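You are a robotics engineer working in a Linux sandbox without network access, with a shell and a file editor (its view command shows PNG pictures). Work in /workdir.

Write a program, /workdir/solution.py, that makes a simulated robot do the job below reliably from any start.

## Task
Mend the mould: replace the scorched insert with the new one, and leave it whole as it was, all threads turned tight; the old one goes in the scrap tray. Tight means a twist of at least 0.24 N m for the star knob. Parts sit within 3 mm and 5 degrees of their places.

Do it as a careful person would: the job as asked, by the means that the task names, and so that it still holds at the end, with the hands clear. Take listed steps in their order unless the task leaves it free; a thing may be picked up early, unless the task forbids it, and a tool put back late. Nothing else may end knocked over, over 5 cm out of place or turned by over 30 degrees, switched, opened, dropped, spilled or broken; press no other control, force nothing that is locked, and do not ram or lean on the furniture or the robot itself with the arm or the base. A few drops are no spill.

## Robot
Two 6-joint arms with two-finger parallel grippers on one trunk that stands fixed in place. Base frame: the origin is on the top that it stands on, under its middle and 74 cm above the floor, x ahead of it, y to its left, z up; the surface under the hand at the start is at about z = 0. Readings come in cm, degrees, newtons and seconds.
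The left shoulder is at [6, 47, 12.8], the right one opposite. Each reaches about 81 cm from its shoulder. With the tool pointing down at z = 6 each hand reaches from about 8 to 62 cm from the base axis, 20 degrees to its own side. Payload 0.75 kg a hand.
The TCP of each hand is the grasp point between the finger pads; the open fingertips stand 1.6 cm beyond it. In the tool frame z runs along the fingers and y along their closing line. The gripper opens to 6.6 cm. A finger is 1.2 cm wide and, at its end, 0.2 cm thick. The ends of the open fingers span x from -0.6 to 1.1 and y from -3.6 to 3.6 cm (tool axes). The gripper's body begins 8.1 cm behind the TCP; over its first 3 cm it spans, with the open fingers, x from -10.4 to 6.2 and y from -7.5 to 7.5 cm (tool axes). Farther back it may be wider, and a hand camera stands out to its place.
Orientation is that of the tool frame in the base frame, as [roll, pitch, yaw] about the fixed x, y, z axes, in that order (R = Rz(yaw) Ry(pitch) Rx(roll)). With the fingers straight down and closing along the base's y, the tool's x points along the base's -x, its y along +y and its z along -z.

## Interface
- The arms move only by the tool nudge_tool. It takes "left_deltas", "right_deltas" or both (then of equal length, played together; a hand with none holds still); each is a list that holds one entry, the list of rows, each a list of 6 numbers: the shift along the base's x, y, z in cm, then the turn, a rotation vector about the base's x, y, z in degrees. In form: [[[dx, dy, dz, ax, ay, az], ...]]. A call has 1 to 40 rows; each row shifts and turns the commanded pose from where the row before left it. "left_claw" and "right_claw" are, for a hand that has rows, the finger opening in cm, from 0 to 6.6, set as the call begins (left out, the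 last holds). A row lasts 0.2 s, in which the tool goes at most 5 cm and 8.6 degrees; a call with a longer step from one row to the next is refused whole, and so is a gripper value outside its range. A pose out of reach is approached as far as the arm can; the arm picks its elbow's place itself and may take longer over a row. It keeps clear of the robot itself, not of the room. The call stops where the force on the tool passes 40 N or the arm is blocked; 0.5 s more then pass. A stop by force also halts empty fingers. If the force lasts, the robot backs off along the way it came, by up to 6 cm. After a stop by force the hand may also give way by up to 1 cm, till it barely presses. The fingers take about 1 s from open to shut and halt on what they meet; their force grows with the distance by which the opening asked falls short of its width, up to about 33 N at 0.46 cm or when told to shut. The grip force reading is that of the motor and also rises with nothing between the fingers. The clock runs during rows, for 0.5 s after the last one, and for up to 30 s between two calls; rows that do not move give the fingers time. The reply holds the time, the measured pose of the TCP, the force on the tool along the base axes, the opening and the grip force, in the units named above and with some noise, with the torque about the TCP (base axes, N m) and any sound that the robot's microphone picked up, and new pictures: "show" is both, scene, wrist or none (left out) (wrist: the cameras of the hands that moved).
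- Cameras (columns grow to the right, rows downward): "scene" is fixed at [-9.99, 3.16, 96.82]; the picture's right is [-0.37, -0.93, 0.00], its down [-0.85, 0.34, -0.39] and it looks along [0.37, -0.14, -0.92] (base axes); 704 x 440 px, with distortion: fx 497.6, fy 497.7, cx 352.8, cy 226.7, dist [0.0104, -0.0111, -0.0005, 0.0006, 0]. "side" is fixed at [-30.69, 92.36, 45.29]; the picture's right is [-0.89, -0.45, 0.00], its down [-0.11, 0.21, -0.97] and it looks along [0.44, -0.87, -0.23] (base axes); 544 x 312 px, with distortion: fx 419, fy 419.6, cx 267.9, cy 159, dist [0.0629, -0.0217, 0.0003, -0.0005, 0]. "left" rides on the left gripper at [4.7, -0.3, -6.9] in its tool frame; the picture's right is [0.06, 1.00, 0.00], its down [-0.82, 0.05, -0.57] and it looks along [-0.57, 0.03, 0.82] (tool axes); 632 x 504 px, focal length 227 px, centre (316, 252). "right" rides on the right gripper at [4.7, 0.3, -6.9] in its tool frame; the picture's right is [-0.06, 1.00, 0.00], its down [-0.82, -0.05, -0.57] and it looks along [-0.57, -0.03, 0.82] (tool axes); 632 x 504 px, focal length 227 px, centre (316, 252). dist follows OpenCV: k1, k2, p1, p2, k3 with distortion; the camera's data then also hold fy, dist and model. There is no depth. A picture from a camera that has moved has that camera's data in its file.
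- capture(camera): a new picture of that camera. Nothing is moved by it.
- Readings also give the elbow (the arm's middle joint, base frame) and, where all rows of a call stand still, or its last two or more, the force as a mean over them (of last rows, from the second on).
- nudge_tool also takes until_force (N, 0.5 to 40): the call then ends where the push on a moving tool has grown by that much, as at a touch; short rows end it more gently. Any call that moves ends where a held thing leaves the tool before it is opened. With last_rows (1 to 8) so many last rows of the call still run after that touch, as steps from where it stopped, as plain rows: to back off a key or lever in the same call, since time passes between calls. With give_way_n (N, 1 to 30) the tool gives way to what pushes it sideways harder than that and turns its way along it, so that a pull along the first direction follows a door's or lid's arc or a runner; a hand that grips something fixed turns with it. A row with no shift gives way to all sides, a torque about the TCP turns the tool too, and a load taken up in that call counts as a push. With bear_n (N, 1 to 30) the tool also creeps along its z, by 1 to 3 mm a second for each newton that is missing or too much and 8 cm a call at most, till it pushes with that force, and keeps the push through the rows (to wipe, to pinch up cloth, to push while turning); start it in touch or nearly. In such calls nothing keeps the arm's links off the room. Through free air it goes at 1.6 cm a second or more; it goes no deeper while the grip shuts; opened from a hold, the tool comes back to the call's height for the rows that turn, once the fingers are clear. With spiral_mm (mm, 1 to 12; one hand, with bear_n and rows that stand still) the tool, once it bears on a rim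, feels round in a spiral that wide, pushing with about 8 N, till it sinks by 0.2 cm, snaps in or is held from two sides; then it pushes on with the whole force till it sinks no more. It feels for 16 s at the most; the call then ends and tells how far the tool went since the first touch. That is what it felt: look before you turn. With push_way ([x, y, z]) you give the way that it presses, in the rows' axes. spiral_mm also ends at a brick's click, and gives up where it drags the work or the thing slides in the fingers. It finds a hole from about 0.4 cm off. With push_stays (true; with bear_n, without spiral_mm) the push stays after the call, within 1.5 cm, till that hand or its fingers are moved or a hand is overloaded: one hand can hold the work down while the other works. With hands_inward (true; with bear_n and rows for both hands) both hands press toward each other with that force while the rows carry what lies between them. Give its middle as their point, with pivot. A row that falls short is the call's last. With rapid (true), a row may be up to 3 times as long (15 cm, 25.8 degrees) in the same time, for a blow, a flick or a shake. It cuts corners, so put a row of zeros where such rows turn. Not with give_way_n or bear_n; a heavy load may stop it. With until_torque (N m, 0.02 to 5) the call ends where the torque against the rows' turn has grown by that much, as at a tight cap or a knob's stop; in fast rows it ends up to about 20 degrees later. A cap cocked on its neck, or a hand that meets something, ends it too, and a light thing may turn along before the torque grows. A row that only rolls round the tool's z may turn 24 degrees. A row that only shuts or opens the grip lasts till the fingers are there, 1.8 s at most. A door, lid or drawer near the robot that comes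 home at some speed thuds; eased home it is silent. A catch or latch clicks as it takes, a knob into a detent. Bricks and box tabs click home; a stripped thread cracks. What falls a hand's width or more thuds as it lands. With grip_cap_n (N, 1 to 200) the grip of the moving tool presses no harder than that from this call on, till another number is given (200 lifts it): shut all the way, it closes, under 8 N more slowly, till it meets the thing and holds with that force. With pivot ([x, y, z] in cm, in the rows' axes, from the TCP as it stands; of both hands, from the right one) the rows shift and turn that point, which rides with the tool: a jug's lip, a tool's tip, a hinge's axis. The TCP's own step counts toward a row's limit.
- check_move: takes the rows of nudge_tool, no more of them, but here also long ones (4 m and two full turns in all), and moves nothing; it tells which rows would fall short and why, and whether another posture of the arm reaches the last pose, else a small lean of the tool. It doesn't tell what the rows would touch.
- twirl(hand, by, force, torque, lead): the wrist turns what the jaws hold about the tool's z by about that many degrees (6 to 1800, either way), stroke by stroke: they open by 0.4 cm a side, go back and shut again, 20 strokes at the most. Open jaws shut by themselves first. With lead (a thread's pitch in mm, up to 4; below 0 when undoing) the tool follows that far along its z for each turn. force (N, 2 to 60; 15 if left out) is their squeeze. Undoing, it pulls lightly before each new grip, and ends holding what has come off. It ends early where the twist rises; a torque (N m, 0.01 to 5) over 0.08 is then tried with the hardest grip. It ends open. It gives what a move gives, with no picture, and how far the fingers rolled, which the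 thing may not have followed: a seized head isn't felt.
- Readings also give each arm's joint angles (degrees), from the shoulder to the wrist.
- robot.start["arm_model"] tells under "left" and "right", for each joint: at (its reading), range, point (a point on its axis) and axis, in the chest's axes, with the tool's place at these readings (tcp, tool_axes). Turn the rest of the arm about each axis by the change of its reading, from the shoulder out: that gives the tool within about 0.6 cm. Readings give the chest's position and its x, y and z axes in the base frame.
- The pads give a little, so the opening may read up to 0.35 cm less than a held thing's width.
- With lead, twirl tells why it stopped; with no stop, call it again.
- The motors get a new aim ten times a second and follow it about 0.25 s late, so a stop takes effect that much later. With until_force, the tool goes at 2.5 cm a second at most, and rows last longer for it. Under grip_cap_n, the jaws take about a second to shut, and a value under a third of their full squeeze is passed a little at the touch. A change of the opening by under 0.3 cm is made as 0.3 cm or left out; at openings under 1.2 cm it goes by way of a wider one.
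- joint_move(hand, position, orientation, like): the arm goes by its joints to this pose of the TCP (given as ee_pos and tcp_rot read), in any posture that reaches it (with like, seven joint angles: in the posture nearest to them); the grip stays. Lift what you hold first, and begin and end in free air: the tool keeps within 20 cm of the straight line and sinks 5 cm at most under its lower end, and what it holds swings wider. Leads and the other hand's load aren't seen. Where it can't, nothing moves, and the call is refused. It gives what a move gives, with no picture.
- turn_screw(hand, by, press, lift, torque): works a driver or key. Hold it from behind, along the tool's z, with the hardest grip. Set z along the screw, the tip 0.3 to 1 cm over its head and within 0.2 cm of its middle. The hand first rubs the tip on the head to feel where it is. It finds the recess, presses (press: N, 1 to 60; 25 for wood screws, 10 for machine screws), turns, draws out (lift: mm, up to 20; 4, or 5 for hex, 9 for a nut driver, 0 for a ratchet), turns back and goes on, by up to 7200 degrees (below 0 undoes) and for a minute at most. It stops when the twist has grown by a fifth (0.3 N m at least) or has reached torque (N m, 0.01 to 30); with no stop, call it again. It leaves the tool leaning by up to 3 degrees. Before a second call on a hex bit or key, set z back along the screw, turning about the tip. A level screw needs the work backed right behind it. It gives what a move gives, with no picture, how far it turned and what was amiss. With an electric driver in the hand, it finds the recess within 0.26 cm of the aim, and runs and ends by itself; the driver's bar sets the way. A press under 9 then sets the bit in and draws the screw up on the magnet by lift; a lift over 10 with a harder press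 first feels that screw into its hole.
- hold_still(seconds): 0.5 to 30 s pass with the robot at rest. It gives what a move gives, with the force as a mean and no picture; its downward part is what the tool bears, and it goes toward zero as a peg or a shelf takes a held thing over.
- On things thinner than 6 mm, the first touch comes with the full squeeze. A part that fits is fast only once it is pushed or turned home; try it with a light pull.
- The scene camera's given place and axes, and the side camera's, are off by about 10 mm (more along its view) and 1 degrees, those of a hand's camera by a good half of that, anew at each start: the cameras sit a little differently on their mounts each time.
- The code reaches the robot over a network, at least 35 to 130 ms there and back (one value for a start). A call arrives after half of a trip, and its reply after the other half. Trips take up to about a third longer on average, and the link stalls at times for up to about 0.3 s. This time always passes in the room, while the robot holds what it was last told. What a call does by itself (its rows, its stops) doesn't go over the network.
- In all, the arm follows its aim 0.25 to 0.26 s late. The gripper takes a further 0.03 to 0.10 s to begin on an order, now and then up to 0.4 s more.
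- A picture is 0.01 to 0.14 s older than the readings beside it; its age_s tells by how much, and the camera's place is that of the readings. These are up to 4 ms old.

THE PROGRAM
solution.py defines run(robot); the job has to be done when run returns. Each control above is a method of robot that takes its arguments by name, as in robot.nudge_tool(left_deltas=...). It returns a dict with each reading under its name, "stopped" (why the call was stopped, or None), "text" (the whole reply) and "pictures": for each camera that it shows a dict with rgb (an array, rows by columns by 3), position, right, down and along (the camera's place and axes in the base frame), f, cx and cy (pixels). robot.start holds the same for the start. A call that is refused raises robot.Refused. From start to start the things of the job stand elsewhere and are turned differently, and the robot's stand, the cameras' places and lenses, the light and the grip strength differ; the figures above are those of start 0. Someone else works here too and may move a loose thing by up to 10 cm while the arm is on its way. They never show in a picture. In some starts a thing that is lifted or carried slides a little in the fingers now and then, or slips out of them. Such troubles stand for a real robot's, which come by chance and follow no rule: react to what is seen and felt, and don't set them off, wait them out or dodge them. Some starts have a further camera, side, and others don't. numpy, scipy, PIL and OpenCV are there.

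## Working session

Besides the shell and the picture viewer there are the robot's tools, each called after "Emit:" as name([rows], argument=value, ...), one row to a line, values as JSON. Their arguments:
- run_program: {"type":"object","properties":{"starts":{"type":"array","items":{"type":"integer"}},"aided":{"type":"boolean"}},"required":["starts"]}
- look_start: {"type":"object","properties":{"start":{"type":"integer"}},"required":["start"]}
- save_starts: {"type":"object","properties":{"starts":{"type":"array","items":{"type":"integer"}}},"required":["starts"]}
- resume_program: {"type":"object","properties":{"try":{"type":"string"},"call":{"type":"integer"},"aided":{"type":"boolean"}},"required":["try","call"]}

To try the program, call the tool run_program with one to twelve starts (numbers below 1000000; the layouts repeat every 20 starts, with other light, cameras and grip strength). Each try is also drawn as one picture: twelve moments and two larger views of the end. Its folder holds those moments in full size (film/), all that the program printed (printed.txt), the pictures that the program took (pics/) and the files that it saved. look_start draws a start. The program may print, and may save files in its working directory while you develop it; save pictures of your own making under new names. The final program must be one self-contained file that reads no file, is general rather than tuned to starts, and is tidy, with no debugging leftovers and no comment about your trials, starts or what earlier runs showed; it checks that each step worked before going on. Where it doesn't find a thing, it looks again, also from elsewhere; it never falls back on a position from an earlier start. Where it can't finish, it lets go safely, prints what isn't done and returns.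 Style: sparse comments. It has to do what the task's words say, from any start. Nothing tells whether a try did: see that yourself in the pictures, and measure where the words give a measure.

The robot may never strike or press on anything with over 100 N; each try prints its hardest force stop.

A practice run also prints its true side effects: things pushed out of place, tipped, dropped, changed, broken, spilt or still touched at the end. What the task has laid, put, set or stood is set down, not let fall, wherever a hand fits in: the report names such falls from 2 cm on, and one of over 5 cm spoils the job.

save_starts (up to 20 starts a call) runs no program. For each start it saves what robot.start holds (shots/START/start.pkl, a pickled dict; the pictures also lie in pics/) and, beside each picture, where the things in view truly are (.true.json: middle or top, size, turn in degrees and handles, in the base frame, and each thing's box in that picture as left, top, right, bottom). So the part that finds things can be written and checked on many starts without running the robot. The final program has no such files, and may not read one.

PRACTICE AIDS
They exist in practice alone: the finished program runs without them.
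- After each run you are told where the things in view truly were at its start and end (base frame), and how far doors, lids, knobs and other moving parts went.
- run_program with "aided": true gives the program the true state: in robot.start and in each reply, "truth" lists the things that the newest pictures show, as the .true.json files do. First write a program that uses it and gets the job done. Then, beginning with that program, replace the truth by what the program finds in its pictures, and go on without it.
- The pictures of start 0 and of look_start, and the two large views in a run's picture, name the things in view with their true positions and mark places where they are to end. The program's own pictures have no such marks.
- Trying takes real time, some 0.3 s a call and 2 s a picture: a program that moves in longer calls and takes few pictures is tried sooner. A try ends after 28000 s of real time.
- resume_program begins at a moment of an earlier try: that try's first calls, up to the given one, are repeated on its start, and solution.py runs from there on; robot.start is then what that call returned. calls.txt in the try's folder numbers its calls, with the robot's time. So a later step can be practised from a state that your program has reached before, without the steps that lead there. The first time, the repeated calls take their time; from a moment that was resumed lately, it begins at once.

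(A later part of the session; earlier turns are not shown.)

View /tmp/ins.png

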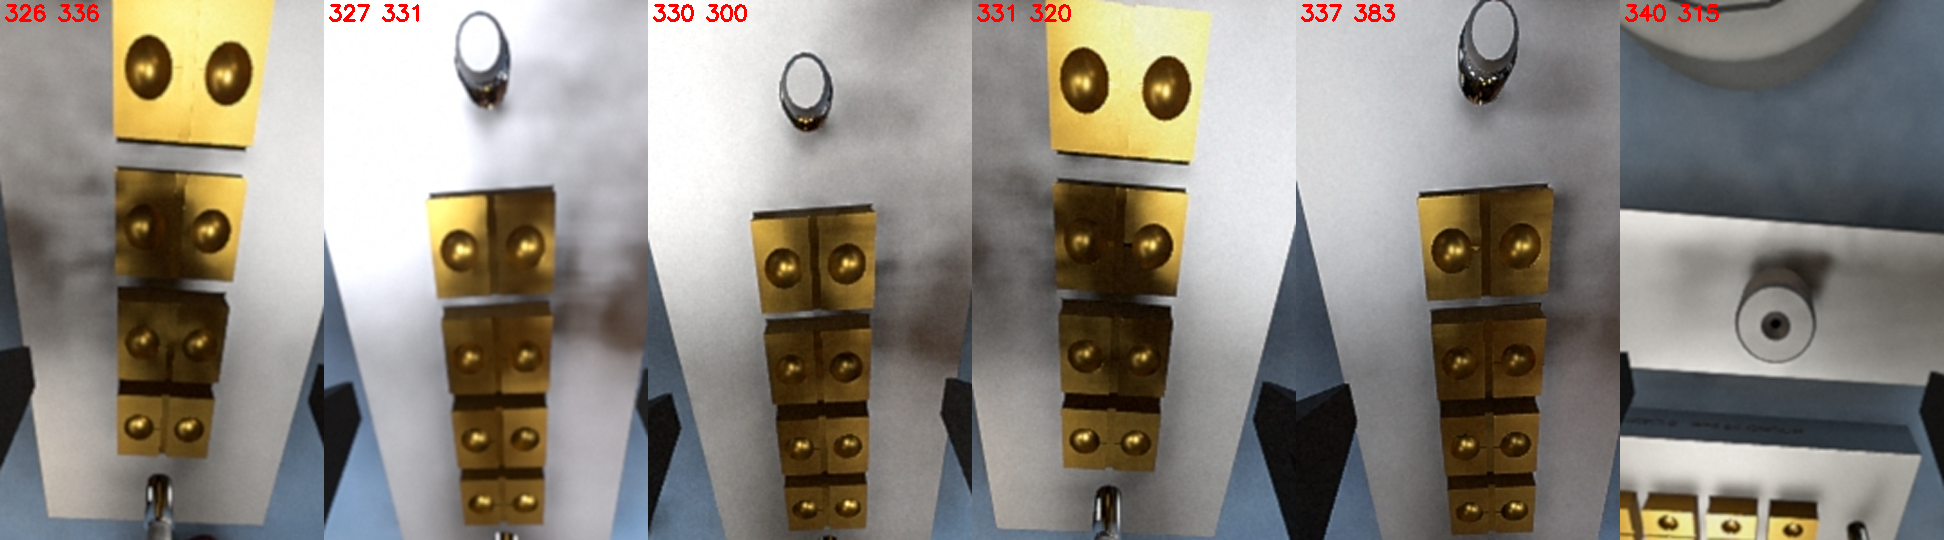

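```bash
cd /workdir; cmp solution.py runs/037_start340/solution.py && echo "solution.py is the file that was tried"; python3 -m py_compile solution.py && wc -l solution.py
```

```text
solution.py is the file that was tried
1863 solution.py
```

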